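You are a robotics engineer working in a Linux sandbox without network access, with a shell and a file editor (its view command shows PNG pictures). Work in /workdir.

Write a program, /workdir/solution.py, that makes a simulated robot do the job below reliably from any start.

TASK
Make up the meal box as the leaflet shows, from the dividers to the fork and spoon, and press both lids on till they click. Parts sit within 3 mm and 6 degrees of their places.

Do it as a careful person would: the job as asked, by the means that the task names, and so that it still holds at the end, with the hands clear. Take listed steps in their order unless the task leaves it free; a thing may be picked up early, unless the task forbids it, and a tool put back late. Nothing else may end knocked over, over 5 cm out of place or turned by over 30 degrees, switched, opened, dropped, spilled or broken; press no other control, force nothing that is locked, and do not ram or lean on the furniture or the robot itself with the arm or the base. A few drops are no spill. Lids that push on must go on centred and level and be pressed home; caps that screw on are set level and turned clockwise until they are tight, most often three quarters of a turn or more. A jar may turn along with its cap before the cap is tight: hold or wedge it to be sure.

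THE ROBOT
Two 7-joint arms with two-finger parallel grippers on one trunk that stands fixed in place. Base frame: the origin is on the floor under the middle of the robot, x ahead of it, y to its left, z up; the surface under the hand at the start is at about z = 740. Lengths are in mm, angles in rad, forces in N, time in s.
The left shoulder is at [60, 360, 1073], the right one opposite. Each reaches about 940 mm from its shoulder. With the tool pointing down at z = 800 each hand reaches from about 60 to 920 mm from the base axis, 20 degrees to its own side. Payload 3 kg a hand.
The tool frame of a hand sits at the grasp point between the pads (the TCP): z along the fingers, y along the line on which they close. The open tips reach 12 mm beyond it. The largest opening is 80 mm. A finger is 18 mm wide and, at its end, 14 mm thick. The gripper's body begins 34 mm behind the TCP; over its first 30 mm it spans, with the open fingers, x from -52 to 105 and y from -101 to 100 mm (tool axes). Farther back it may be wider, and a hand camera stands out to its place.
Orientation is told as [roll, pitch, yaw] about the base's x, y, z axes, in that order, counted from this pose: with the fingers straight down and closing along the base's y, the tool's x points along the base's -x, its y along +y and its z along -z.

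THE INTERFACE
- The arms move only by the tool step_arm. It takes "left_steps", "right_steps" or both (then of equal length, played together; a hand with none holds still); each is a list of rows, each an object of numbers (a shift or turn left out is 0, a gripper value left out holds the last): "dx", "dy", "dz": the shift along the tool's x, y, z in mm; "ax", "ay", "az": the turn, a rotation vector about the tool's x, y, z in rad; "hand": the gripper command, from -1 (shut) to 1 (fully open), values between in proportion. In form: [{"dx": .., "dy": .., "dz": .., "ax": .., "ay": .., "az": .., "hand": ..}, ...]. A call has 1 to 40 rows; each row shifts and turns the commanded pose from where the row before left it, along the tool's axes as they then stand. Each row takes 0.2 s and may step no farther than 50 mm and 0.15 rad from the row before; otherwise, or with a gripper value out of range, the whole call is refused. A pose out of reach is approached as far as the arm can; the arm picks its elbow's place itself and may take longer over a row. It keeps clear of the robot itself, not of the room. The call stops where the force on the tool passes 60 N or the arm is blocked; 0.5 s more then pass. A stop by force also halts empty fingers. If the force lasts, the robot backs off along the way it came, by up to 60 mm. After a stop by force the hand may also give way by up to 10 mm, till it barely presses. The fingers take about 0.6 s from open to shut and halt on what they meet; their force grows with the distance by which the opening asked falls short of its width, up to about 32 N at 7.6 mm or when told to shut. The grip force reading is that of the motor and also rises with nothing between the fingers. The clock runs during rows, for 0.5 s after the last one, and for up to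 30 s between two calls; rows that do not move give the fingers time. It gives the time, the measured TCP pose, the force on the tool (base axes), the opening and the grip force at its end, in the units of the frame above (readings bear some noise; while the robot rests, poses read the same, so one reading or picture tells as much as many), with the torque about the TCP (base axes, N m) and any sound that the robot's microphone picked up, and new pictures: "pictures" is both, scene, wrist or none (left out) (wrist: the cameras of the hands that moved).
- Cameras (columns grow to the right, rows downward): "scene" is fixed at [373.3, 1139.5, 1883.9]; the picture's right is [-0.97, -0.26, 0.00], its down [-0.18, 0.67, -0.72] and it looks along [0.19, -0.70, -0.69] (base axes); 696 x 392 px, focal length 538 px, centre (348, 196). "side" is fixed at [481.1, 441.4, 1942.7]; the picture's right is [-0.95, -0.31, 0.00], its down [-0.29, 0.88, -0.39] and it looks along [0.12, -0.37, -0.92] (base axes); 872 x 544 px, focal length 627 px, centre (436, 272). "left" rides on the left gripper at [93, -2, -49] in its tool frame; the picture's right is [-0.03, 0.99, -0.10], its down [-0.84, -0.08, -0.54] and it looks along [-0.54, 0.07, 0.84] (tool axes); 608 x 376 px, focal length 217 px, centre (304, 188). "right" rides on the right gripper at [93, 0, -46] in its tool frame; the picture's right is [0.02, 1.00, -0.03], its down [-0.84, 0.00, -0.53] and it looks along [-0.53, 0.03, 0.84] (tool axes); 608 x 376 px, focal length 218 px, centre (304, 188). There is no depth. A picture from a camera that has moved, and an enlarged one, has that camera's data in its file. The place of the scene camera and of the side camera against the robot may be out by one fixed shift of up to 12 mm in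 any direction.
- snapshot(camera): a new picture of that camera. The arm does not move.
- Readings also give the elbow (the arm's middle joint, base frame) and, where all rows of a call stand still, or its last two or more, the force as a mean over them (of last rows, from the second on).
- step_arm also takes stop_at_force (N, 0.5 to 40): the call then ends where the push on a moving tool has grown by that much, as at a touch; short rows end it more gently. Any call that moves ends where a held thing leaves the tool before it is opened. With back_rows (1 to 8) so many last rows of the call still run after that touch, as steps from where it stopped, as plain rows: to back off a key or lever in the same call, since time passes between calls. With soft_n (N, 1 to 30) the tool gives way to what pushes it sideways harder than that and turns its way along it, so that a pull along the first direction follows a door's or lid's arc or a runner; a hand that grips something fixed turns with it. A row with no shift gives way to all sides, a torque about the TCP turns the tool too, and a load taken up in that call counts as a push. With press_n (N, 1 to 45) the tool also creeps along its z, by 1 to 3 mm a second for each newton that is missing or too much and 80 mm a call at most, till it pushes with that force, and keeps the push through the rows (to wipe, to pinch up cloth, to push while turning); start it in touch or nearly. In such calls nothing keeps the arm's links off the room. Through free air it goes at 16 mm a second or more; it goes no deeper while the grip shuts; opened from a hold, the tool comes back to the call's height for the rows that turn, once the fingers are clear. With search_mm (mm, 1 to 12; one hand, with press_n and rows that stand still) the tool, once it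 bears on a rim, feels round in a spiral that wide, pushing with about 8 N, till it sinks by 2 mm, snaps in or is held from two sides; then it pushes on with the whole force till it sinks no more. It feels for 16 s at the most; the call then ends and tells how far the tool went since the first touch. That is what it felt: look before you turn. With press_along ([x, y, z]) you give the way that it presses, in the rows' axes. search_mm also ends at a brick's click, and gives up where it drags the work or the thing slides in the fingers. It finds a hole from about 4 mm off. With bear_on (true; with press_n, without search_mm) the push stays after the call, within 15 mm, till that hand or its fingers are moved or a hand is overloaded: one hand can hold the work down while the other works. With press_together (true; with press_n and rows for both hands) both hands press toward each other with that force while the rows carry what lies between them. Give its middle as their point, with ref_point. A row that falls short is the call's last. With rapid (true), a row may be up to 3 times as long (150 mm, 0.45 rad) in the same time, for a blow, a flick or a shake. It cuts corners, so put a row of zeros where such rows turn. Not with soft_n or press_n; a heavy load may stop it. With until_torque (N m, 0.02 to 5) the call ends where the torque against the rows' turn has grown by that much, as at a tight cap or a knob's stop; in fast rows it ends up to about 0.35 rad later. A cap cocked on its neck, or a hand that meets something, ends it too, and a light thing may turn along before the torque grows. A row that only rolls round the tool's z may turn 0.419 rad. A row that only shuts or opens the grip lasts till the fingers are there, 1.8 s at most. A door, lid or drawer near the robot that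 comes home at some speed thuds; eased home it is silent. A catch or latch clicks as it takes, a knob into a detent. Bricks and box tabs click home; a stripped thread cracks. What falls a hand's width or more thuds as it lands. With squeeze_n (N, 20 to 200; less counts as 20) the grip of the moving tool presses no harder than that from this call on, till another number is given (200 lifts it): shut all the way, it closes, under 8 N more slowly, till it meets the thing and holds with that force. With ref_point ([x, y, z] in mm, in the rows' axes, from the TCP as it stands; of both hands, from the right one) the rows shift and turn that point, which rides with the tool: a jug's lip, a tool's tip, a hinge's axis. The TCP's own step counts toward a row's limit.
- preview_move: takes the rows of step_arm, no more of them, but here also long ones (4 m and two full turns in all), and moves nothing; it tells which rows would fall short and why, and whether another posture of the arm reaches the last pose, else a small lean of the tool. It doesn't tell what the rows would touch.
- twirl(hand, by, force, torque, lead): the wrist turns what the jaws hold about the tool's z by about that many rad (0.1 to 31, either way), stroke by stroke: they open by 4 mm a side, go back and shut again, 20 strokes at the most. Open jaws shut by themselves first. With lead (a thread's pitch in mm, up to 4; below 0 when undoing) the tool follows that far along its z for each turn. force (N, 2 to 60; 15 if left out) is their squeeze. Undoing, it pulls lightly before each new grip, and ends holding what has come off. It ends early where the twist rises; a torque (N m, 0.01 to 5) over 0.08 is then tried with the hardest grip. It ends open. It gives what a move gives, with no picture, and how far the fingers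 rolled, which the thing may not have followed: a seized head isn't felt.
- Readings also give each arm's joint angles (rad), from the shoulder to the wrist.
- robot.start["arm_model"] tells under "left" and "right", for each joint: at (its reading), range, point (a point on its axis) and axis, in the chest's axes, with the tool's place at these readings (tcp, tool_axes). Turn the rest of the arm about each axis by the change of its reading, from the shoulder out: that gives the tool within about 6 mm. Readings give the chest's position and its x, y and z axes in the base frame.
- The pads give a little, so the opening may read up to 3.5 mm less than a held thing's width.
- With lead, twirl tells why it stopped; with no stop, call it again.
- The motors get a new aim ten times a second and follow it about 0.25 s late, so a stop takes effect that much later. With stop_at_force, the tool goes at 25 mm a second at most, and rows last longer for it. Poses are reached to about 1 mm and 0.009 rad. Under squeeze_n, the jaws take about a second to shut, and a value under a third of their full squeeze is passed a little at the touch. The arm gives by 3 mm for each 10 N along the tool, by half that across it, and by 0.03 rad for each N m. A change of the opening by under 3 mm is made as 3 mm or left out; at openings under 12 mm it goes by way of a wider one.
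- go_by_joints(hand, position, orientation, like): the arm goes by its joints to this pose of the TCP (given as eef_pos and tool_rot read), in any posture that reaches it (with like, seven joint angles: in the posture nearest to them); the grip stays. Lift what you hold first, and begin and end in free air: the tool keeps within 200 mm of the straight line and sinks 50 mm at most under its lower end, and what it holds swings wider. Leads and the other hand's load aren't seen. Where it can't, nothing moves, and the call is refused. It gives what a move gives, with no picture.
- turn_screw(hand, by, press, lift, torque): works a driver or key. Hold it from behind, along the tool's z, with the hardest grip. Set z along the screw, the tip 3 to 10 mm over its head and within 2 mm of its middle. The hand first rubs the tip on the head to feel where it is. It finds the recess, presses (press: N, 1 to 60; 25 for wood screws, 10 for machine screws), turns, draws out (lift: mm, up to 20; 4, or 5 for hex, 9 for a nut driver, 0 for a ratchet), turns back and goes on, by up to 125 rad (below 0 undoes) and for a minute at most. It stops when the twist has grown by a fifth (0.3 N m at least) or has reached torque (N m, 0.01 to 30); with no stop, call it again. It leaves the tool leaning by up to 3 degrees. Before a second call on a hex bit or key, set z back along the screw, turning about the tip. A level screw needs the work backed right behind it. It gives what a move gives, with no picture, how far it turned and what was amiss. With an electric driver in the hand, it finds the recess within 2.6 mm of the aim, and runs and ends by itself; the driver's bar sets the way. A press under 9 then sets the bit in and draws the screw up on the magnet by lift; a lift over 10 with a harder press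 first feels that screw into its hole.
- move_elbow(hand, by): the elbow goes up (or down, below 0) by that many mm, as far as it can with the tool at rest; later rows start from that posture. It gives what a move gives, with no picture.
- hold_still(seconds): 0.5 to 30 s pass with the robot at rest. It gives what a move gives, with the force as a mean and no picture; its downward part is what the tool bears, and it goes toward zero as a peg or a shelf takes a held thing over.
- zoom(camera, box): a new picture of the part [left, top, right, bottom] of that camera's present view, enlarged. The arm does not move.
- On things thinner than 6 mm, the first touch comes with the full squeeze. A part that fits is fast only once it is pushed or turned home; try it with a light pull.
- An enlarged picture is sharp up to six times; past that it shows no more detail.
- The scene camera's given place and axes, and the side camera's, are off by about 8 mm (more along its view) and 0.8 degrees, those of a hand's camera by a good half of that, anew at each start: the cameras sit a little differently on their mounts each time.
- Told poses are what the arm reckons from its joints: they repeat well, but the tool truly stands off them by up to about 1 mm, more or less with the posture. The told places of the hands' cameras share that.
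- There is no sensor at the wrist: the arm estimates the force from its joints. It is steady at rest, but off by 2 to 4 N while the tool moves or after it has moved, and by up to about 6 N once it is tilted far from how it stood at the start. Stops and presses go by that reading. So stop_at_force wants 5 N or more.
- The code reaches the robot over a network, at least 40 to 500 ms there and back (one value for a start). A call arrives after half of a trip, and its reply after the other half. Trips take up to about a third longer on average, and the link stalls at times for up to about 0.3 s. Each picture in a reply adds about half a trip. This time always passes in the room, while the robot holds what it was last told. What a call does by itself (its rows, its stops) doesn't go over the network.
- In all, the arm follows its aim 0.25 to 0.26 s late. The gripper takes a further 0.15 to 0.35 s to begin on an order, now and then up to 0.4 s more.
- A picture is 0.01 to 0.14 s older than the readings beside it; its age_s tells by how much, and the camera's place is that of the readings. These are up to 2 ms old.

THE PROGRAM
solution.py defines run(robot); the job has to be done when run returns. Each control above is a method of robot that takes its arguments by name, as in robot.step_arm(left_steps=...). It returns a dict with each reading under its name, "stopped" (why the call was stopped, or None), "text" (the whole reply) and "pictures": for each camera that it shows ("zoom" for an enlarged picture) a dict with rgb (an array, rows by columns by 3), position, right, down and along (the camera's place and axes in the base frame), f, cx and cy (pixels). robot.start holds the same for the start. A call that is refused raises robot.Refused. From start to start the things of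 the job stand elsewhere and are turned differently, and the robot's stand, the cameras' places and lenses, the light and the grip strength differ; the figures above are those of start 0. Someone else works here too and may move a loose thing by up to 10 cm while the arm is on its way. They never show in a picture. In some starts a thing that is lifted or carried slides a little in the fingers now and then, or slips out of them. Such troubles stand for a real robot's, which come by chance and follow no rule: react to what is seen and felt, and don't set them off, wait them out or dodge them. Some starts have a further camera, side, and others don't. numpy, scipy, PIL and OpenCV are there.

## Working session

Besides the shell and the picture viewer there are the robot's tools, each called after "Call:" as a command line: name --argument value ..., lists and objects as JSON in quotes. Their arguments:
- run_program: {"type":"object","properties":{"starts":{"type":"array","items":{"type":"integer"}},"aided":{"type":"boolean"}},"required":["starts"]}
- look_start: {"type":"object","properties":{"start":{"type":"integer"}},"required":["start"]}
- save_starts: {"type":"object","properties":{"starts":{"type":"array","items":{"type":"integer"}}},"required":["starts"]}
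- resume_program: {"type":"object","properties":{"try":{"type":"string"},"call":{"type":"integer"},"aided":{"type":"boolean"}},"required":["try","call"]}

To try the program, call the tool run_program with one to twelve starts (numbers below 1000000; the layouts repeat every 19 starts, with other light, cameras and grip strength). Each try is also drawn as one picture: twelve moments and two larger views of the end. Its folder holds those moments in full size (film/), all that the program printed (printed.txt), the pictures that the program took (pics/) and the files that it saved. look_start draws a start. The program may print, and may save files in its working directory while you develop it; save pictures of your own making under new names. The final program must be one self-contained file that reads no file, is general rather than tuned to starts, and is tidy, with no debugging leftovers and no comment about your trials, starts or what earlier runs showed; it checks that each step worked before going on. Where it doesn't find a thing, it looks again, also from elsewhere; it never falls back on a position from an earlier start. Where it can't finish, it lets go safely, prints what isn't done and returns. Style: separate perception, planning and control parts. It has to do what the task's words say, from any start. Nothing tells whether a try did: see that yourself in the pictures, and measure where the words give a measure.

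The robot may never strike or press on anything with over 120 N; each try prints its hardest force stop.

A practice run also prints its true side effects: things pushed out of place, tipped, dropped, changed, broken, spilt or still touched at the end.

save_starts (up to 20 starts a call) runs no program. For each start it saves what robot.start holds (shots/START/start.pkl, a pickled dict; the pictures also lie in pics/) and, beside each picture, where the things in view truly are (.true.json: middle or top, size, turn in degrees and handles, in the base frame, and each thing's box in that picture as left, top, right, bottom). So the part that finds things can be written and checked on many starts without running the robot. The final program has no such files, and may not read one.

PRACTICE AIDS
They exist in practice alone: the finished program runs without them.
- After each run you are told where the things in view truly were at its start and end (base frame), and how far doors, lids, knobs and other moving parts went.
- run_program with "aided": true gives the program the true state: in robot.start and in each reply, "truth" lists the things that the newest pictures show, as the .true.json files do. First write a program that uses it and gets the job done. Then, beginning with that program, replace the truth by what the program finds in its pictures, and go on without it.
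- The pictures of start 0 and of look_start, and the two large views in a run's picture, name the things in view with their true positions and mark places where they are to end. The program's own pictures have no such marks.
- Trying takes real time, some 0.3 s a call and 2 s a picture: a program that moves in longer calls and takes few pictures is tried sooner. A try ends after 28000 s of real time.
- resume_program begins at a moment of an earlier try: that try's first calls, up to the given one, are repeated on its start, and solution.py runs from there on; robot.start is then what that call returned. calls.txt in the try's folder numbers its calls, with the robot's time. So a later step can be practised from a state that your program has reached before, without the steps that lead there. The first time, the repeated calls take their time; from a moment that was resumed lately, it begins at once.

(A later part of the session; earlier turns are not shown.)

```bash
cd /workdir && cat src/40_control.py && cat dev/trace.py && cat dev/t_x.py && cat dev/resume.py && cat dev/lib.py
```

```text
# ======================================================================================
# Control: moving the arms, gripping, feeling and taking pictures
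# ======================================================================================

class Mishap(Exception):
    """A step went wrong in a way that another attempt may mend."""


class Arm:
    def __init__(self, name, start):
        self.name = name
        chest = np.array(start["chest position"]) + start["arm_model"][name]["point"][0] @ np.array(start["chest axes"])
        self.reach = Reach(chest, 1 if name == "left" else -1)
        self.read(start)
        self.aim, self.easy_joints = self.tool, self.joints
        self.mount = Mount(inv(self.tool) @ camera_pose(start["pictures"][name]))
        self.load = self.held_gap = None

    def read(self, reply):
        turned = turn(Rotation.from_euler("xyz", reply[f"{self.name}_tool_rot"]).as_rotvec())
        self.tool = shift(*reply[f"{self.name}_eef_pos"]) @ turned @ TOOL_DOWN
        self.gap = reply[f"{self.name}_finger_gap"]
        self.joints = list(reply[f"{self.name}_joint angles"])
        self.force = np.array(reply[f"{self.name}_wrist_force"])

    def hold(self, thing, pose, width):
        """Notes that a thing of this width is held, at this pose in the tool frame."""
        thing.pose, thing.holder = pose, self.name
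        self.load, self.held_gap = thing, min(self.gap, width)

    def unload(self):
        """Notes that the load is no longer held, and returns it."""
        thing, self.load = self.load, None
        thing.pose, thing.holder = self.tool @ thing.pose, None
        return thing

    @property
    def lag(self):
        """How far the tool is from its aim; a turn counts by what it does 100 mm out."""
        error = difference(self.aim, self.tool)
        return max(norm(error[:3]), 100 * norm(error[3:]))

    @property
    def rest(self):
        return tool_pose(*(self.reach.shoulder + (400, 90 * self.reach.side, -90)))


def camera_pose(picture):
    axes = np.stack([picture["right"], picture["down"], picture["along"]], axis=1)
    return shift(*picture["position"]) @ turn(Rotation.from_matrix(axes).as_rotvec())


class Driver:
    """Turns tool poses into calls of the robot and keeps track of both arms."""
    ROWS = 40
    GIVE = 0.3          # mm for each newton along the tool
    HARDEST_PUSH = 45.0

    def __init__(self, robot):
        self.robot = robot
        self.arms = {name: Arm(name, robot.start) for name in ("left", "right")}
        self.clicks = 0

    def call(self, name, **arguments):
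        """Calls one of the robot's controls and listens for a lid's click."""
        try:
            reply = getattr(self.robot, name)(**arguments)
        except self.robot.Refused as refusal:
            for arm in self.arms.values():
                arm.aim = arm.tool
            raise Mishap(f"the robot refused a call ({refusal})") from refusal
        self.clicks += any(word in str(reply.get("heard")) for word in ("snap", "click"))
        return reply

    def other(self, arm):
        return next(other for other in self.arms.values() if other is not arm)

    def play(self, paths, gap=None, still=0, **options):
        """Moves each arm through its poses, together. Returns why the robot stopped early, or None."""
        count = max(map(len, paths.values())) + still
        grip = {} if gap is None else {"hand": float(np.clip(gap / 40 - 1, -1, 1))}
        rows = {}
        for arm, path in paths.items():
            poses = [arm.aim] + list(path)
            poses += poses[-1:] * (count - len(path))
            rows[f"{arm.name}_steps"] = [dict(zip(("dx", "dy", "dz", "ax", "ay", "az"), difference(a, b).tolist()), **grip)
                                         for a, b in zip(poses, poses[1:])]
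            arm.aim = poses[-1]
        for first in range(0, count, self.ROWS):
            reply = self.call("step_arm", **{key: value[first:first + self.ROWS] for key, value in rows.items()}, **options)
            if reply["stopped"]:
                break
        for arm in self.arms.values():
            arm.read(reply)
            if arm in paths and reply["stopped"]:
                arm.aim = arm.tool
        for arm in self.arms.values():
            self.check_load(arm, arm in paths and "left the tool" in str(reply["stopped"]))
        return reply["stopped"]

    def move(self, routes, stride=45.0, gap=None, still=0, again=True):
        """Moves arms through free air along their routes; one that ends off its aim tries again from where it is."""
        paths = {}
        for arm, route in routes.items():
            stops = [arm.aim] + list(route)
            paths[arm] = [pose for a, b in zip(stops, stops[1:]) if not np.allclose(a, b)
                          for pose in arm.reach.line(a, b, stride)] or route
        stopped = self.play(paths, gap, still)
        if not stopped and any(arm.lag > 3 for arm in routes):
            stopped = self.play({arm: [] for arm in routes}, still=3)
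        short = [arm for arm in routes if stopped or arm.lag > (3 if again else 5)]
        for arm in short:
            arm.aim = arm.tool
        if short and again and not stopped:
            self.move({arm: routes[arm][-1:] for arm in short}, stride, still=3, again=False)
        elif short:
            raise Mishap(f"the {short[0].name} arm did not get through ({stopped or 'it fell short'})")

    def untwist(self, arm):
        """Takes an arm at its rest back to an easy posture, if its upper arm has wound round."""
        if abs(arm.joints[2]) > 1.0 and not arm.load:
            arm.read(self.call("go_by_joints", hand=arm.name, position=arm.rest[:3, 3].tolist(), orientation=[0, 0, 0],
                               like=arm.easy_joints))
            arm.aim = arm.rest
            if arm.lag > 2:
                arm.aim = arm.tool

    def settle(self, arm, pose, stride=15.0):
        """Goes straight to a pose and, once at rest, takes out any error that remains."""
        self.move({arm: [pose]}, stride, still=3)
        if arm.lag > 1.1:
            self.play({arm: [pose @ nudge(0.7 * difference(arm.tool, pose))]}, still=2)
            arm.aim = pose

    def feel(self, arm, pose, stride=2.5, force=8.0):
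        """Creeps from where the tool truly is to a pose unless it meets something; returns how much of the way is left."""
        start, change = arm.aim, difference(arm.tool, pose)
        way, origin = (pose - arm.tool)[:3, 3], arm.tool[:3, 3]
        count = int(np.ceil(max(norm(way) / stride, norm(change[3:]) / 0.05, 1)))
        path = [start @ nudge(change * (k + 1) / count) for k in range(count)]
        stopped = self.play({arm: path}, still=1, stop_at_force=force)
        share = (arm.tool[:3, 3] - origin) @ way / max(way @ way, 1e-6)
        if stopped:
            arm.aim = start @ nudge(change * np.clip(share, 0, 1))
        return norm(way) * (1 - share)

    def press(self, arm, force, seconds=2.0):
        """Bears straight down with this force and lifts off; what the robot's own push lacks is added by going deeper."""
        start, own = arm.aim, min(force, self.HARDEST_PUSH)
        self.play({arm: []}, still=int(seconds * 5), press_n=own, press_along=(-start[2, :3]).tolist())
        arm.aim = at_height(start, arm.tool[2, 3] - self.GIVE * max(arm.force[2], 0))
        if force > own:
            deeper = raised(arm.aim, -self.GIVE * np.clip(force - arm.force[2], 0, force))
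            self.play({arm: arm.reach.line(arm.aim, deeper, 0.8)}, still=3)
        self.play({arm: arm.reach.line(arm.aim, raised(start, 15), 10)}, still=3)
        arm.aim = arm.tool

    def wipe(self, arm, change, force=5.0):
        """From a touch, bears down lightly, makes a level change of pose (base frame) and lifts off."""
        goal = change @ arm.tool
        self.play({arm: [raised(arm.aim, -self.GIVE * force)]}, still=1)
        self.feel(arm, at_height(goal, arm.tool[2, 3]), 1.5, 15)
        self.play({arm: [raised(arm.aim, height) for height in (2, 5, 10, 20, 35)]}, still=3)
        arm.aim = arm.tool

    def set_gap(self, arm, gap, force=200):
        """Takes the fingers to a gap, squeezing what they meet with at most this force."""
        self.play({arm: []}, gap, still=4, squeeze_n=force)

    @staticmethod
    def check_load(arm, felt_going):
        if arm.load and (felt_going or arm.gap < arm.held_gap - min(4.0, 0.6 * arm.held_gap)):
            thing = arm.unload()
            thing.lost = True
            raise Mishap(f"the {thing.kind.name} slipped out of the fingers")

    def view(self, arm, picture):
        tools = {name: other.tool for name, other in self.arms.items()}
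        return View(picture["rgb"], picture["f"], np.array([picture["cx"], picture["cy"]]) - 0.5, arm.name, arm.mount,
                    {**tools, arm.name: camera_pose(picture) @ inv(arm.mount.told)},
                    {name: other.gap for name, other in self.arms.items()})

    def look(self, arm, points=None, margin=15.0):
        """A picture from the arm's camera: all of it, or enlarged to these points and a margin round them."""
        whole = self.robot.start["pictures"][arm.name]
        size = np.array(whole["rgb"].shape[1::-1])
        local = np.zeros((0, 3)) if points is None else apply(inv(arm.tool @ arm.mount.pose), points)
        local = local[local[:, 2] > 10]
        if len(local):
            pixels = (whole["cx"], whole["cy"]) + whole["f"] * local[:, :2] / local[:, 2:]
            spare = whole["f"] * margin / local[:, 2:]
            low, high = np.clip((pixels - spare).min(0), 0, size), np.clip((pixels + spare).max(0), 0, size)
            half = size / 2 * max(((high - low) / size).max(), 1 / 6)
            if half[0] < 0.45 * size[0]:
                middle = np.clip((low + high) / 2, half, size - half)
                box = np.clip(np.r_[middle - half, middle + half], 0, np.tile(size, 2)).tolist()
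                return self.view(arm, self.call("zoom", camera=arm.name, box=box)["pictures"]["zoom"])
        return self.view(arm, self.call("snapshot", camera=arm.name)["pictures"][arm.name])
# ---- dev only ----
import re, pickle, sys, time, traceback
np.set_printoptions(precision=1, suppress=True, linewidth=200)
LAST = []; EV = []; VIEWS = []; JOB = []
class Spy:
    def __init__(s, r): s._r = r; s.n = 0; s.start = r.start; s.Refused = r.Refused; s.last = r.start; s.truth = None
    def __getattr__(s, name):
        def call(**k):
            s.n += 1
            r = getattr(s._r, name)(**k)
            if 'truth' in r and r['truth']: s.truth = r['truth']
            if 't' in r and 'left_eef_pos' in r: s.last = r
            if name == 'step_arm':
                h = 'left' if 'left_steps' in k else 'right'
                opt = {a: b for a, b in k.items() if not a.endswith('_steps') and a != 'press_along'}
                extra = {a: b for a, b in r.items() if a not in s.start and a != 'truth' and 'mean' not in a and 'joints allow' not in a and 'as much as was asked' not in str(b) and not a.startswith('stop')}
                if opt or r['stopped'] or extra:
                    print(f"   #{s.n} {h[0]}", *[f"{a[:5]}{b:.0f}" for a, b in opt.items()], f"z{r[h+'_eef_pos'][2]} F{np.array(r[h+'_wrist_force']).round().astype(int)} g{r[h+'_finger_gap']}", 'touch' if 'as much as was asked' in str(r['stopped']) else (r['stopped'] or ''), extra or '')
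            return r
        return call
def state(w): return [(t.kind.name, t.pose.copy(), t.scale, t.holder) for t in w.things]
def short(a):
    if isinstance(a, Thing): return f"{a.kind.name}{a.middle if not a.holder else '(held)'}"
    if isinstance(a, Arm): return a.name
    if isinstance(a, Pick): return f"pick {a.hand} {a.grip.tool[:3,3]} z{a.grip.tool[:3,2].round(2).tolist()} open {a.opening} cost {a.cost:.1f}"
    if isinstance(a, (bool, np.bool_, str)): return str(a)
    if isinstance(a, float): return f"{a:.2f}"
    if isinstance(a, list) and a and isinstance(a[0], Thing): return str([short(t) for t in a])
    return ''
QS = []
_fit = fit
def fit(leeways, views, *a, **k):
    r = _fit(leeways, views, *a, **k)
    QS.append(' '.join(t.kind.name[:5] + ':' + ','.join(f"{100*h/max(n,1):.0f}/{n:.0f}" for h, n in v) for t, v in list(r.items())[:2]))
    return r
_view = Driver.view
def view(self, arm, pic):
    v = _view(self, arm, pic); v.n = self.robot.n; v.truth = self.robot.truth; VIEWS.append(v); return v
Driver.view = view
def spy_world(name):
    f = getattr(World, name)
    def g(w, *a, **k):
        before = state(w); QS.clear(); t0 = time.process_time()
        enc = [('thing', w.things.index(x)) if isinstance(x, Thing) else ('view', x.n) if isinstance(x, View) else ('views', [v.n for v in x]) if isinstance(x, list) and x and isinstance(x[0], View) else ('kind', x.name) if isinstance(x, Kind) else ('raw', x if isinstance(x, (tuple, np.ndarray, float, int)) else None) for x in a]
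        r = f(w, *a, **k)
        EV.append(dict(name=name, seated=[w.things.index(t) for t in w.seated], args=enc, before=before, after=state(w), mounts={h: m.mount.error.copy() for h, m in JOB[0].arms.items()}))
        ch = ' '.join(f"d{difference(before[i][1], w.things[i].pose) * [1,1,1,57,57,57]}" for kk, i in enc if kk == 'thing')
        print(f"  E{len(EV)-1} {name}", *filter(None, map(short, a)), '->', short(r), ch, '|', ' '.join(QS) if name == 'missing' else (QS[-1] if QS and name.startswith(('measure', 'match')) else ''))
        return r
    setattr(World, name, g)
for _n in [n for n in vars(World) if n.startswith(('find', 'measure', 'calib', 'refind', 'missing', 'identify', 'match_up'))]: spy_world(_n)
def spy_job(name):
    f = getattr(Job, name)
    def g(j, *a, **k):
        if name not in ('misfit', 'lower'): print(f"#{j.driver.robot.n} {name}", *filter(None, map(short, a)))
        r = f(j, *a, **k)
        if name == 'lower': print('   lowered to', round(r, 1), difference(a[1], a[0].tool) * [1,1,1,57,57,57])
        if name == 'misfit' and norm(r[0]) < 30 and LAST != [str(r)]: LAST[:] = [str(r)]; print('MISFIT', a[0].kind.name, r[0], r[1] * 57.3)
        return r
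    setattr(Job, name, g)
_pt = plan_transfer
def plan_transfer(*a):
    r = _pt(*a); print('  ', short(r)); return r
for _n in ('search', 'misfit', 'take', 'put', 'lower', 'press_on', 'slide', 'hand_over', 'set_down', 'check_cutlery'):
    if hasattr(Job, _n): spy_job(_n)
_ut = Driver.untwist
def ut(d, arm):
    j = arm.joints; _ut(d, arm); print('   JOINTS', arm.name, np.array(j), np.array(arm.joints) if arm.joints is not j else '')
Driver.untwist = ut
_init = Job.__init__
def init(j, robot): _init(j, robot); JOB.append(j)
Job.__init__ = init
def verdict(j, spy):
    out = []
    for t in j.world.seated:
        if t.kind in (FORK, SPOON): out.append(f"{t.kind.name[0]}{j.misfit(t)[0][:2]}")
    for v in VIEWS[::-1]:
        T = {t['name']: t for t in v.truth or []}
        if all(k in T for k in ('meal box', 'takeaway fork', 'takeaway spoon')):
            b = T['meal box']; B = inv(shift(*b['centre']) @ turn(Z * np.radians(b['yaw'])))
            out += ['true'] + [str((apply(B, T[k]['centre']) - Y * y * j.world.scale)[:2]) for k, y in (('takeaway fork', -35), ('takeaway spoon', -68))]
            break
    return ' '.join(out) + f" clicks {len(j.caught)} slides {[n for t, n in j.touches.items() if t.kind in (FORK, SPOON)]}"
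_run = run
def run(robot):
    spy = Spy(robot)
    try: _run(spy)
    except Exception: print(traceback.format_exc()[-1500:])
    j = JOB[0]
    try: print('END', verdict(j, spy))
    except Exception: print(traceback.format_exc()[-500:])
    print('END t', spy.last['t'], 'calls', spy.n, 'views', len(VIEWS), 'cpu', round(time.process_time()))
    pickle.dump(dict(ev=EV, views={v.n: (v.focal, v.centre, v.hand, v.tools, v.gaps, v.truth) for v in VIEWS}, told={h: a.mount.told for h, a in j.arms.items()}, top=j.world.top, boards=j.world.boards, final=state(j.world)), open('trace.pkl', 'wb'))
    LOGF.close(); _print('\n'.join(KEY))
_print = print; LOGF = open('trace.txt', 'w'); KEY = []
def print(*a):
    s = ' '.join(map(str, a)); s = s[:4] + re.sub(r'(?<=[ \[]) +', '', s[4:]); _print(s, file=LOGF, flush=True)
    if s.startswith(('While', 'Trying', 'Not done', 'END', 'Traceback')) and s[-200:].replace('Trying again: ', '') not in KEY: KEY.append(s[-200:].replace('Trying again: ', ''))
from lib import *
import lib
t=Trace('018_start17'); i=[k for k,e in enumerate(t.ev) if e['name']=='measure' and e['before'][e['args'][0][1]][0]=='spoon'][0]
w,a=t.event(i,'after'); sp=a[0]; print(i,sp.pose)
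R={'left':Reach(np.array([60,360,1073.]),1),'right':Reach(np.array([60,-360,1073.]),-1)}
goal=w.box.pose@shift(0,-68*w.scale,4)
P=sorted(picks(w,R,sp),key=lambda p:p.cost); print(len(P))
for p in P[:6]:
    g,k=(R[p.hand],R['left' if p.hand=='right' else 'right']); r=plan_hand_over(w,g,k,sp,p.grip.settled,p.grip.width,goal)
    print(p.hand,round(p.cost,1),p.grip.tool[:3,3],p.grip.tool[:3,2],r[0],r[1] and r[1].tool[:3,3])
G=[g for g in grips(SPOON,sp.scale) if from_above(sp.pose@g.tool)]
for h in R: print(h,np.sort([work_slack(R[h],sp.pose@g.tool) for g in G])[-5:])
"""resume.py RUN EVENT: writes dev/state.py, which restores the world as it was before that event (build with trace.py state.py)"""
from lib import *
import base64,zlib
t=Trace(sys.argv[1].replace('_','_start')); e=t.ev[int(sys.argv[2])]
blob=base64.b64encode(zlib.compress(pickle.dumps(([(a,b.tolist(),float(c),d) for a,b,c,d in e['before']],e['seated'],{h:m.tolist() for h,m in e['mounts'].items()},t.top.tolist(),t.boards.tolist()))))
open('state.py','w').write(f'''import base64, zlib
def survey(j):
    things, seated, mounts, top, boards = pickle.loads(zlib.decompress(base64.b64decode({blob})))
    K = {{k.name: k for k in globals().values() if isinstance(k, Kind)}}; w = j.world
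    w.things = [Thing(K[a], np.array(b), c, d) for a, b, c, d in things]; w.box = w.things[0]; w.table = w.box.pose[2, 3]; w.scale = w.box.scale
    w.top, w.boards = np.uint8(top), np.uint8(boards); w.seated = [w.things[k] for k in seated]
    j.steps = dict(zip(w.things[-10:], STEPS))
    for h, a in j.arms.items(): a.mount.error = np.array(mounts[h])
    for t in w.things:
        if t.holder: j.arms[t.holder].hold(t, t.pose, 99)
    return True
def make_up(j):
    survey(j)
    if 'experiment' in globals(): return experiment(j)
    for thing in j.steps:
        if thing not in j.world.seated:
            if thing.kind is LID: j.persist(j.check_cutlery)
            j.persist(j.work_on, thing); j.world.seated.append(thing)
Job.make_up = make_up
_run2 = run
def run(robot):
    robot.start['pictures'] = {{h: robot.snapshot(camera=h)['pictures'][h] for h in ('left', 'right')}}
    _run2(robot)
''')
"""loads src/*.py into this namespace, plus helpers for the old datasets"""
import glob,sys,pickle,time,json,os
os.environ['OMP_NUM_THREADS']='1'
for _f in sorted(glob.glob('/workdir/src/*.py')): exec(compile(open(_f).read(),_f,'exec'))
sys.path.insert(0,'/workdir/dev')
from mont import mont
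np.set_printoptions(precision=2,suppress=True,linewidth=170)
cv2.setNumThreads(1)
NAMES={'meal box':BOX,'long divider':LONG,'short divider':SHORT,'short divider2':SHORT,'rice tub':RICE,'stew tub':STEW,'sauce pot':POT,'sauce pot lid':CAP,'takeaway fork':FORK,'takeaway spoon':SPOON,'meal box lid':LID,'meal box leaflet':LEAFLET}
DIRS=sorted(glob.glob('/workdir/runs/00[56]_*'),key=lambda s:int(s.split('start')[1]))
def campose(c):
    T=shift(*c['position']); U,_,V=np.linalg.svd(np.stack([c['right'],c['down'],c['along']],1)); T[:3,:3]=U@V; return T
def tpose(t): return shift(*t['centre'])@turn(Z*np.radians(t['yaw']))@shift(z=-t['size'][2]/2)
def old(d,cal=True):
    L=pickle.load(open(d+'/log.pkl','rb')); mounts={}; x=pickle.load(open('/workdir/dev/ba1.pkl','rb')); key='../runs/'+d.split('/')[-1]
    for h in('left','right'):
        Ms=[inv(l['tcp'])@campose(l['pic']) for l in L if l['hand']==h]
        mounts[h]=Mount(Ms[0]@nudge(np.median([difference(Ms[0],M) for M in Ms],0)))
        if cal: mounts[h].error=x[key,h].copy()
    vs=[]
    for l in L:
        c=l['pic']; tools={k:v[0] for k,v in l['tcps'].items()}; tools[l['hand']]=campose(c)@inv(mounts[l['hand']].told)
        v=View(c['rgb'],c['f'],np.array([c['cx'],c['cy']])-.5,l['hand'],mounts[l['hand']],tools,{k:v[1] for k,v in l['tcps'].items()}); v.tag=l['tag']; v.truth=l['truth']; vs.append(v)
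    return vs,mounts,truths(vs[:8]),x[key,'s'][0]
def truths(vs):
    th={}
    for v in vs:
        for t in v.truth:
            k=t['name']
            if k=='short divider' and k in th and norm(np.subtract(th[k]['centre'],t['centre']))>10: k+='2'
            th[k]=t
    return th
def draw(v,things,others=(),k=1,g=.7):
    im=(255*(v.rgb[...,::-1]/255.)**g).astype(np.uint8); im=cv2.resize(im,None,fx=k,fy=k,interpolation=cv2.INTER_CUBIC)
    for t in things:
        m=match(v,t,others,.7)
        for a,h in zip(v.pixels(m.points),m.hits): cv2.circle(im,tuple(np.round(((a+.5)*k-.5)*16).astype(int)),14,(0,255,255) if h else (255,0,255),-1,cv2.LINE_AA,4)
    return im[::-1,::-1].copy()
KINDS={k.name:k for k in NAMES.values()}
def mkworld(things,bare,boards):
    w=World(740); w.things=[Thing(KINDS[t[0]],*t[1:]) for t in things]; w.box=w.things[0]; w.table=w.box.pose[2,3]; w.scale=w.box.scale; w.top=bare; w.boards=boards; return w
def oldworlds():
    r={**pickle.load(open('/workdir/dev/id0.pkl','rb')),**pickle.load(open('/workdir/dev/id1.pkl','rb'))}
    return {int(d.split('start')[1]):mkworld(r[d][0],*r[d][2:]) for d in DIRS if d in r}
def topview(w,extra=(),label=''):
    im=np.zeros(w.top.shape+(3,),np.uint8); im[w.top>0]=170; im[w.boards>0]=(60,110,150)
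    for t,c in [(t,(0,0,255)) for t in w.things if not t.holder]+[(t,(255,0,0)) for t in extra]:
        for p in t.kind.body.pieces: cv2.polylines(im,[cv2.convexHull(np.c_[w.cells(apply(t.frame(),p))[::-1]].astype(np.int32))],True,c)
    im=im[::-1,::-1].copy(); cv2.putText(im,str(label),(5,20),0,.7,(0,255,255),2); return im
class Trace:
    def __init__(s,d):
        if not d.startswith('/'): d='/workdir/runs/'+d
        s.d=d; s.__dict__.update(pickle.load(open(d+'/trace.pkl','rb'))); s.mounts={h:Mount(m) for h,m in s.told.items()}
        s.files=dict(zip(sorted(s.views),sorted([f for f in glob.glob(d+'/pics/*.png') if '/000_' not in f],key=lambda f:int(os.path.basename(f).split('_')[0]))))
        for h,m in s.ev[-1]['mounts'].items(): s.mounts[h].error=m
    def view(s,n):
        f,c,h,tools,gaps,truth=s.views[n]; v=View(cv2.imread(s.files[n])[...,::-1].copy(),f,c,h,s.mounts[h],tools,gaps); v.n=n; v.truth=truth; return v
    def event(s,i,when='before'):
        e=s.ev[i]; w=mkworld(e[when],s.top,s.boards) if e[when] else World(740)
        if w.box: w.seated=[w.things[k] for k in e['seated']] if 'seated' in e else [t for k,t in enumerate(w.things) if w.in_box(t) and t.kind in(LONG,RICE,STEW,POT) and ('thing',k)!=e['args'][0] and (i+1>=len(s.ev) or s.ev[i+1]['args'][0]!=('thing',k))]
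        dec={'thing':lambda k:w.things[k],'view':s.view,'views':lambda l:[s.view(n) for n in l],'kind':KINDS.get,'raw':lambda x:x}
        return w,[dec[k](x) for k,x in e['args']]
    def pics(s,i,when='after'):
        w,a=s.event(i,when); vs=[v for x in a for v in (x if isinstance(x,list) else [x]) if isinstance(v,View)]
        ts=[t for t in a if isinstance(t,Thing)] or w.things
        return [draw(v,ts,w.things) for v in vs]
```

```bash
cd /workdir && cat src/00_geometry.py src/10_shapes.py
```

```text
"""Makes up the meal box of the leaflet with a two-armed robot.

Parts of this file: geometry, shapes, perception, planning, control and the job itself.
Lengths are in mm, angles in rad, forces in N; poses are 4 x 4 matrices in the base frame.
"""
import collections
import functools
import itertools
from dataclasses import dataclass, field, replace

import cv2
import numpy as np
from scipy.spatial import ConvexHull
from scipy.spatial.distance import cdist
from scipy.spatial.transform import Rotation


# ======================================================================================
# Geometry
# ======================================================================================

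X, Y, Z = np.eye(3)
TOOL_DOWN = np.diag([-1.0, 1.0, -1.0, 1.0])
norm = np.linalg.norm
inv = np.linalg.inv


def shift(x=0.0, y=0.0, z=0.0):
    pose = np.eye(4)
    pose[:3, 3] = x, y, z
    return pose


def turn(vector):
    pose = np.eye(4)
    pose[:3, :3] = cv2.Rodrigues(np.asarray(vector, float))[0]
    return pose


def rotvec(pose):
    return Rotation.from_matrix(pose[:3, :3]).as_rotvec()


def nudge(step):
    """The pose change for a shift (first three numbers) and a rotation vector (last three)."""
    return shift(*step[:3]) @ turn(step[3:6])


def difference(a, b):
    """Shift and rotation vector from pose a to pose b, in a's axes."""
    change = inv(a) @ b
    return np.r_[change[:3, 3], rotvec(change)]


def apply(pose, points):
    return np.asarray(points, float) @ pose[:3, :3].T + pose[:3, 3]


def raised(pose, height):
    return shift(z=height) @ pose


def at_height(pose, z):
    return raised(pose, z - pose[2, 3])


def wrap(angle):
    return (angle + np.pi) % (2 * np.pi) - np.pi


def bearing(vector):
    return float(np.arctan2(vector[1], vector[0]))


def swing(a, b):
    """Rotation vector of the shortest turn that takes the unit vector a to b."""
    axis = np.cross(a, b)
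    return axis / max(norm(axis), 1e-12) * np.arctan2(norm(axis), np.dot(a, b))


def tilt(pose):
    return float(np.arccos(np.clip(pose[2, 2], -1, 1)))


def grid(*axes):
    return np.stack(np.meshgrid(*axes, indexing="ij"), -1).reshape(-1, len(axes)).astype(float)


def about(point, change):
    """The same pose change, with its turn made about the given point."""
    return shift(*point) @ change @ shift(*-np.asarray(point, float))


def levelled(pose):
    return shift(*pose[:3, 3]) @ turn(Z * bearing(pose[:3, 0]))


def ramp(value, low, high):
    return np.clip((value - low) / (high - low), 0, 1)


# ======================================================================================
# Shapes: the parts at their nominal size (origin at the middle of the foot) and the hand
# ======================================================================================

def oblong(a, b, r, z):
    """Corners of a level rectangle with half-sides a and b, rounded with radius r."""
    angle = (np.arange(4)[:, None] + np.linspace(0, 1, 4)).ravel() * np.pi / 2
    centres = np.repeat([(1, 1), (-1, 1), (-1, -1), (1, -1)], 4, axis=0) * [a - r, b - r]
    return np.c_[centres + r * np.c_[np.cos(angle), np.sin(angle)], np.full(16, z)]


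def circle(r, z, y=0.0, count=32):
    angle = np.arange(count) * 2 * np.pi / count
    return np.c_[r * np.cos(angle), y + r * np.sin(angle), np.full(count, z)]


def border(a, b, z, count=6):
    """Points spread over the sides of a level rectangle."""
    t = np.linspace(-0.8, 0.8, count)
    return np.vstack([grid(a * t, (-b, b), [z]), grid((-a, a), b * t, [z])])


def loft(x, half_width, middle, half_height, y=0.0):
    """Convex pieces of a bar along x with oval sections."""
    oval = circle(1, 0, count=8)[:, [2, 0, 1]]
    sections = [oval * [0, w, h] + [a, b, c] for a, b, c, w, h in np.broadcast(x, y, middle, half_width, half_height)]
    return [np.vstack(pair) for pair in zip(sections, sections[1:])]


class Body:
    """A rigid shape made of convex pieces, each given by its corners."""

    def __init__(self, pieces, spacing=4.0):
        self.pieces = pieces
        hulls = [ConvexHull(piece) for piece in pieces]
        planes = [np.unique(hull.equations.round(3), axis=0) for hull in hulls]
        self.planes = np.vstack(planes)
        self.first_planes = np.cumsum([0] + [len(p) for p in planes[:-1]])
        self.corners = np.vstack(pieces)
        self.low, self.high = self.corners.min(0), self.corners.max(0)
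        self.skin = np.vstack([self._spread(hull, spacing) for hull in hulls])

    @staticmethod
    def _spread(hull, spacing):
        points = [hull.points]
        for a, b, c in hull.points[hull.simplices]:
            t = grid(*(np.linspace(0, 1, int(length / spacing * 1.5) + 2)
                       for length in (max(norm(b - a), norm(c - a)), norm(c - b))))
            points.append(a + t[:, :1] * (b - a + t[:, 1:] * (c - b)))
        points = np.vstack(points)
        return points[np.unique(np.floor(points / spacing), axis=0, return_index=True)[1]]

    def _heights(self, points):
        return points @ self.planes[:, :3].T + self.planes[:, 3]

    def distance(self, points, limit):
        """How near the points come to the shape (below 0: inside it), up to a limit."""
        near = points[((points > self.low - limit) & (points < self.high + limit)).all(1)]
        if not len(near):
            return limit
        return min(limit, np.maximum.reduceat(self._heights(near), self.first_planes, axis=1).min())

    def hides(self, eye, points, margin):
        """Which of the sight lines from the eye to the points pass through the shape."""
        a, b = self._heights(eye) - margin, self._heights(points) - margin
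        crossing = a / np.where(a == b, 1e-9, a - b)
        enter = np.where(a > 0, np.where(b < 0, crossing, 2.0), 0.0)
        leave = np.where((a <= 0) & (b > 0), crossing, 1.0)
        return (np.maximum.reduceat(enter, self.first_planes, axis=1)
                < np.minimum.reduceat(leave, self.first_planes, axis=1)).any(1)


@dataclass(eq=False)
class Outline:
    """Convex pieces whose joint silhouette (or only their overlap) stands out by a tone."""
    tone: str
    pieces: list
    overlap: bool = False


@dataclass(eq=False)
class Pattern:
    """Points of a thing that show a colour and points round them that do not, for a first search."""
    colour: str
    grain: float
    on: np.ndarray
    off: np.ndarray


@dataclass(eq=False)
class Kind:
    name: str
    body: Body
    outlines: list
    pattern: Pattern = None
    folds: int = 1                      # how many times it looks the same in one turn about z; 0 if round
    faces: tuple = (np.eye(4),)         # the ways in which it can lie on a level surface
    scales: bool = True                 # whether it shares the size factor of the set
    opaque: Body = None                 # what blocks the view, if not the whole body


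FLOOR = 4.2
WALL = 3.0
BOX_X, BOX_Y, BOX_Z = 98.0, 90.0, 30.0
RING_Y, RING_Z = 36.0, 9.3
DIVIDER_Z, RIB_X = 24.7, 29.5
TUB_X, TUB_Y, TUB_Z = 28.8, 46.6, 43.7
POT_R, POT_Z, POT_TAPER = 22.15, 33.85, 0.079
CAP_R, CAP_Z = 25.6, 12.5
HANDLE_Y, HANDLE_Z = 6.72, 57.8
BOARD_Z = 9.5


def box_kind():
    arc = np.linspace(0, np.pi / 2, 4)
    rings = [(1.5 * (1 - np.cos(t)), BOX_Z - 1.5 * (1 - np.sin(t))) for t in arc]
    rings += [(0.77 + 2.5 * (1 - np.cos(t)), 2.5 * (1 - np.sin(t))) for t in arc]
    shell = np.vstack([oblong(BOX_X - inset, BOX_Y - inset, 5.8 - inset, z) for inset, z in rings])
    pieces = [grid((-BOX_X, BOX_X), (-BOX_Y, BOX_Y), (0, FLOOR))]
    for side in (-1, 1):
        pieces += [grid((side * BOX_X, side * (BOX_X - WALL)), (-BOX_Y, BOX_Y), (0, BOX_Z)),
                   grid((-BOX_X, BOX_X), (side * BOX_Y, side * (BOX_Y - WALL)), (0, BOX_Z))]
    outlines = [Outline("dark", [shell]), Outline("light", [circle(24.7, RING_Z, RING_Y)]),
                Outline("dark", [circle(21.25, RING_Z, RING_Y)])]
    on = np.vstack([border(80, 76, 18), border(60, 66, 18)])
    return Kind("box", Body(pieces, 8), outlines, Pattern("dark", 6, on, border(118, 114, 18)))


def divider_kind(name, half_length, ribs):
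    pieces = [np.vstack([grid((-half_length, half_length), (-1.4, 1.4), (2.5, DIVIDER_Z)),
                         grid((2.2 - half_length, half_length - 2.2), (-1.4, 1.4), [0])])]
    pieces += [grid((x + 2 * side, x + 5 * side), (-5.46, 5.46), (0, 23.7)) for x in ribs for side in (-1, 1)]
    along = np.linspace(4 - half_length, half_length - 4, 11)
    ends = np.outer((-1, 1), half_length + np.array([6, 10, 14])).ravel()
    off = np.vstack([grid(along, (-12, 12), [12]), grid(along, [0], (-8, 33)), grid(ends, [0], (6, 12, 18))])
    flat = shift(z=5.46 if ribs else 1.4) @ turn(X * np.pi / 2)
    return Kind(name, Body(pieces), [Outline("red", pieces)], Pattern("red", 2.5, grid(along, [0], (5, 12, 20)), off),
                folds=2, faces=(np.eye(4), flat))


def tub_kind(name, tone, colour):
    rim = oblong(TUB_X, TUB_Y, 11.5, TUB_Z)
    outlines = [Outline(tone, [rim]), Outline("shade", [oblong(27.15, 44.05, 10.75, TUB_Z)])]
    on = np.vstack([border(22, 39, 42), border(10, 25, 42, 4)])
    return Kind(name, Body([np.vstack([rim, oblong(26.3, 42.9, 10, 0)])]), outlines,
                Pattern(colour, 3, on, border(39, 57, 42)), folds=2)


def pot_kind():
    shell = np.vstack([circle(POT_R, POT_Z), circle(19.6, 1.7), circle(18, 0)])
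    sauce = Outline("dark", [circle(21.0, POT_Z), circle(21.05, POT_Z - 3.3)], overlap=True)
    on = np.vstack([circle(15, 31, count=12), circle(7, 31, count=6)])
    return Kind("sauce pot", Body([shell]), [sauce, Outline("any", [shell])],
                Pattern("sauce", 3, on, circle(26, 33, count=16)), folds=0)


def cap_kind():
    shell = np.vstack([circle(CAP_R, 0), circle(CAP_R, CAP_Z - 1.5), circle(CAP_R - 1.5, CAP_Z)])
    on = np.vstack([circle(21, 9, count=12), circle(10, 9, count=6)])
    return Kind("pot lid", Body([shell]), [Outline("orange", [shell])],
                Pattern("orange", 3, on, circle(32, 9, count=16)), folds=0)


def cutlery_kind(name, pieces, on, off):
    over = shift(z=12) @ turn(X * np.pi)
    mirrored = [np.vstack([points, np.multiply(points, (1, -1, 1))]) for points in (on, off)]
    return Kind(name, Body(pieces), [Outline("green", pieces)], Pattern("green", 2.5, *mirrored),
                faces=(np.eye(4), over))


def fork_kind():
    pieces = loft((-82, -78, -68, -45, -20, 2, 18, 25, 35, 43, 50),
                  (2.6, 6.4, 7, 6.2, 4.6, 3.6, 3.8, 6.7, 11.6, 12.6, 12.7),
                  (2, 2.1, 2.2, 4.6, 8, 10.1, 8.4, 5.6, 3.3, 2, 1.3),
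                  (1.2, 1.8, 1.9, 1.9, 1.9, 2, 1.9, 1.6, 1.2, 1, 1))
    tines = [loft((49, 66, 82), (2.2, 2, 0.7), (1.3, 3.1, 9.1), (1, 1, 0.6), side * np.array([10.2, 9.4, 8.9]))
             for side in (-1, 1)]
    pieces += [np.vstack(pair) for pair in zip(*tines)]
    on = [(-76, 2, 2), (-60, 2, 3), (-45, 1, 5), (-25, 0, 8), (-5, 0, 10), (15, 0, 9), (30, 3, 4), (38, 7, 3),
          (46, 8, 2), (46, 2, 2), (58, 3, 2), (68, 3, 4)]
    off = [(-89, 0, 2), (-70, 12, 2), (-55, 12, 4), (-40, 11, 5), (-15, 10, 8), (10, 9, 9), (22, 12, 7), (42, 17, 2),
           (52, 17, 2), (62, 16, 3), (89, 4, 9)]
    return cutlery_kind("fork", pieces, on, off)


def spoon_kind():
    pieces = loft((-78.3, -74, -64, -42, -18, 4, 20, 26), (2.6, 6.5, 7, 6.2, 4.7, 3.7, 3.85, 6),
                  (2.2, 2.1, 2.6, 4.95, 8.3, 10.1, 9.4, 7.7), (1.2, 1.8, 1.9, 1.9, 1.9, 2, 1.9, 1.6))
    rim = loft((26, 32, 41, 51, 62, 71, 76, 78.3), (6, 12.1, 16.15, 17.4, 15.4, 11.45, 7.1, 2.2), 8.3, 0.7)
    belly = [circle(1, z, count=12) * (a, b, 1) + (51, 0, 0) for a, b, z in ((19, 12.5, 3.6), (8, 5, 0.4))]
    on = [(-73, 2, 2), (-60, 2, 3), (-45, 1, 5), (-25, 0, 8), (-5, 0, 10), (15, 0, 9), (33, 6, 7), (42, 13, 8),
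          (51, 14, 8), (60, 12, 8), (70, 6, 8), (60, 0, 6)]
    off = [(-85, 0, 2), (-70, 12, 2), (-55, 12, 4), (-40, 11, 5), (-15, 10, 8), (10, 9, 9), (20, 11, 9), (42, 22, 8),
           (60, 21, 8), (76, 14, 8), (84, 3, 9)]
    return cutlery_kind("spoon", pieces + [np.vstack(rim + belly)], on, off)


def lid_kind():
    handle = np.vstack([oblong(34.7 - inset, HANDLE_Y - inset, 2.5 - inset, z)
                        for inset, z in ((0, 37.2), (0, HANDLE_Z - 2.4), (2.3, HANDLE_Z))])
    cover = grid((-101.5, 101.5), (-93.5, 93.5), (0, 36))
    along = np.linspace(-29, 29, 7)
    off = np.vstack([grid(along, (-18, 18), [50]), grid((-45, 45), (-6, 0, 6), [50]), border(60, 40, 50, 3)])
    return Kind("box lid", Body([cover, handle], 6), [Outline("dark", [handle])],
                Pattern("dark", 3, grid(along, (-3, 3), (42, 53)), off), folds=2, opaque=Body([handle]))


def leaflet_kind():
    def face(x, z):
        points = grid(x, [0], z)
        return points + np.outer(points[:, 2] * 0.577 - 96.5, Y)

    wedge = np.vstack([face((-210, 210), (0, 265)), grid((-210, 210), [96.5], [0])])
    on = np.vstack([face((-120, -100, -80, 80, 100, 120), (30, 55)), face((-170, -130, -70, -30, 50), [105]),
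                    face((-150, -50, 50), [193])])
    off = face((-190, -165, -35, -10, 10, 35, 165, 190), (20, 50))
    return Kind("leaflet", Body([wedge], 40), [], Pattern("print", 8, on, off), scales=False)


BOX, POT, CAP, FORK, SPOON, LID = box_kind(), pot_kind(), cap_kind(), fork_kind(), spoon_kind(), lid_kind()
LONG = divider_kind("long divider", 94.45, (-RIB_X, RIB_X))
SHORT = divider_kind("short divider", 50.4, ())
RICE = tub_kind("rice tub", "white", "rice")
STEW = tub_kind("stew tub", "yellow", "stew")
LEAFLET = leaflet_kind()

# The hand in its tool frame; a finger has its own frame, with the pad's face at y = 0.
TIP, PAD_TOP, FINGER_Y, WRIST = 12.45, -5.0, 13.8, 207.0
PAD = np.vstack([oblong(8.76, 12.0, 4.3, y)[:, [0, 2, 1]] for y in (0, 9.44)]) + (0, 0, TIP - 12.0)
PAD[:, 2] = np.maximum(PAD[:, 2], PAD_TOP)
FINGER = Kind("finger", Body([grid((-9, 9), (0, 14.2), (-5, TIP)),
                              np.vstack([grid((-9, 9), (0, 14.2), [-5]), grid((-10.5, 10.5), (2, 25), (-23, -36))])], 2.5),
              [Outline("dark", [PAD])], scales=False)
PALM = Kind("hand", Body([np.vstack([grid((-14, 14), (-94, 94), [-33]), grid((-22, 22), (-102, 102), [-42]),
                                     grid((-32, 32), (-102, 102), [-95])]),
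                          grid((-53, -25), (-16, 16), (-44, -95)), grid((80, 114), (-25, 25), (-39, -95)),
                          grid((20, 90), (-22, 22), (-62, -100)),
                          np.vstack([circle(48, z, count=12) for z in (-95, -260)])], 7), [], scales=False)
```

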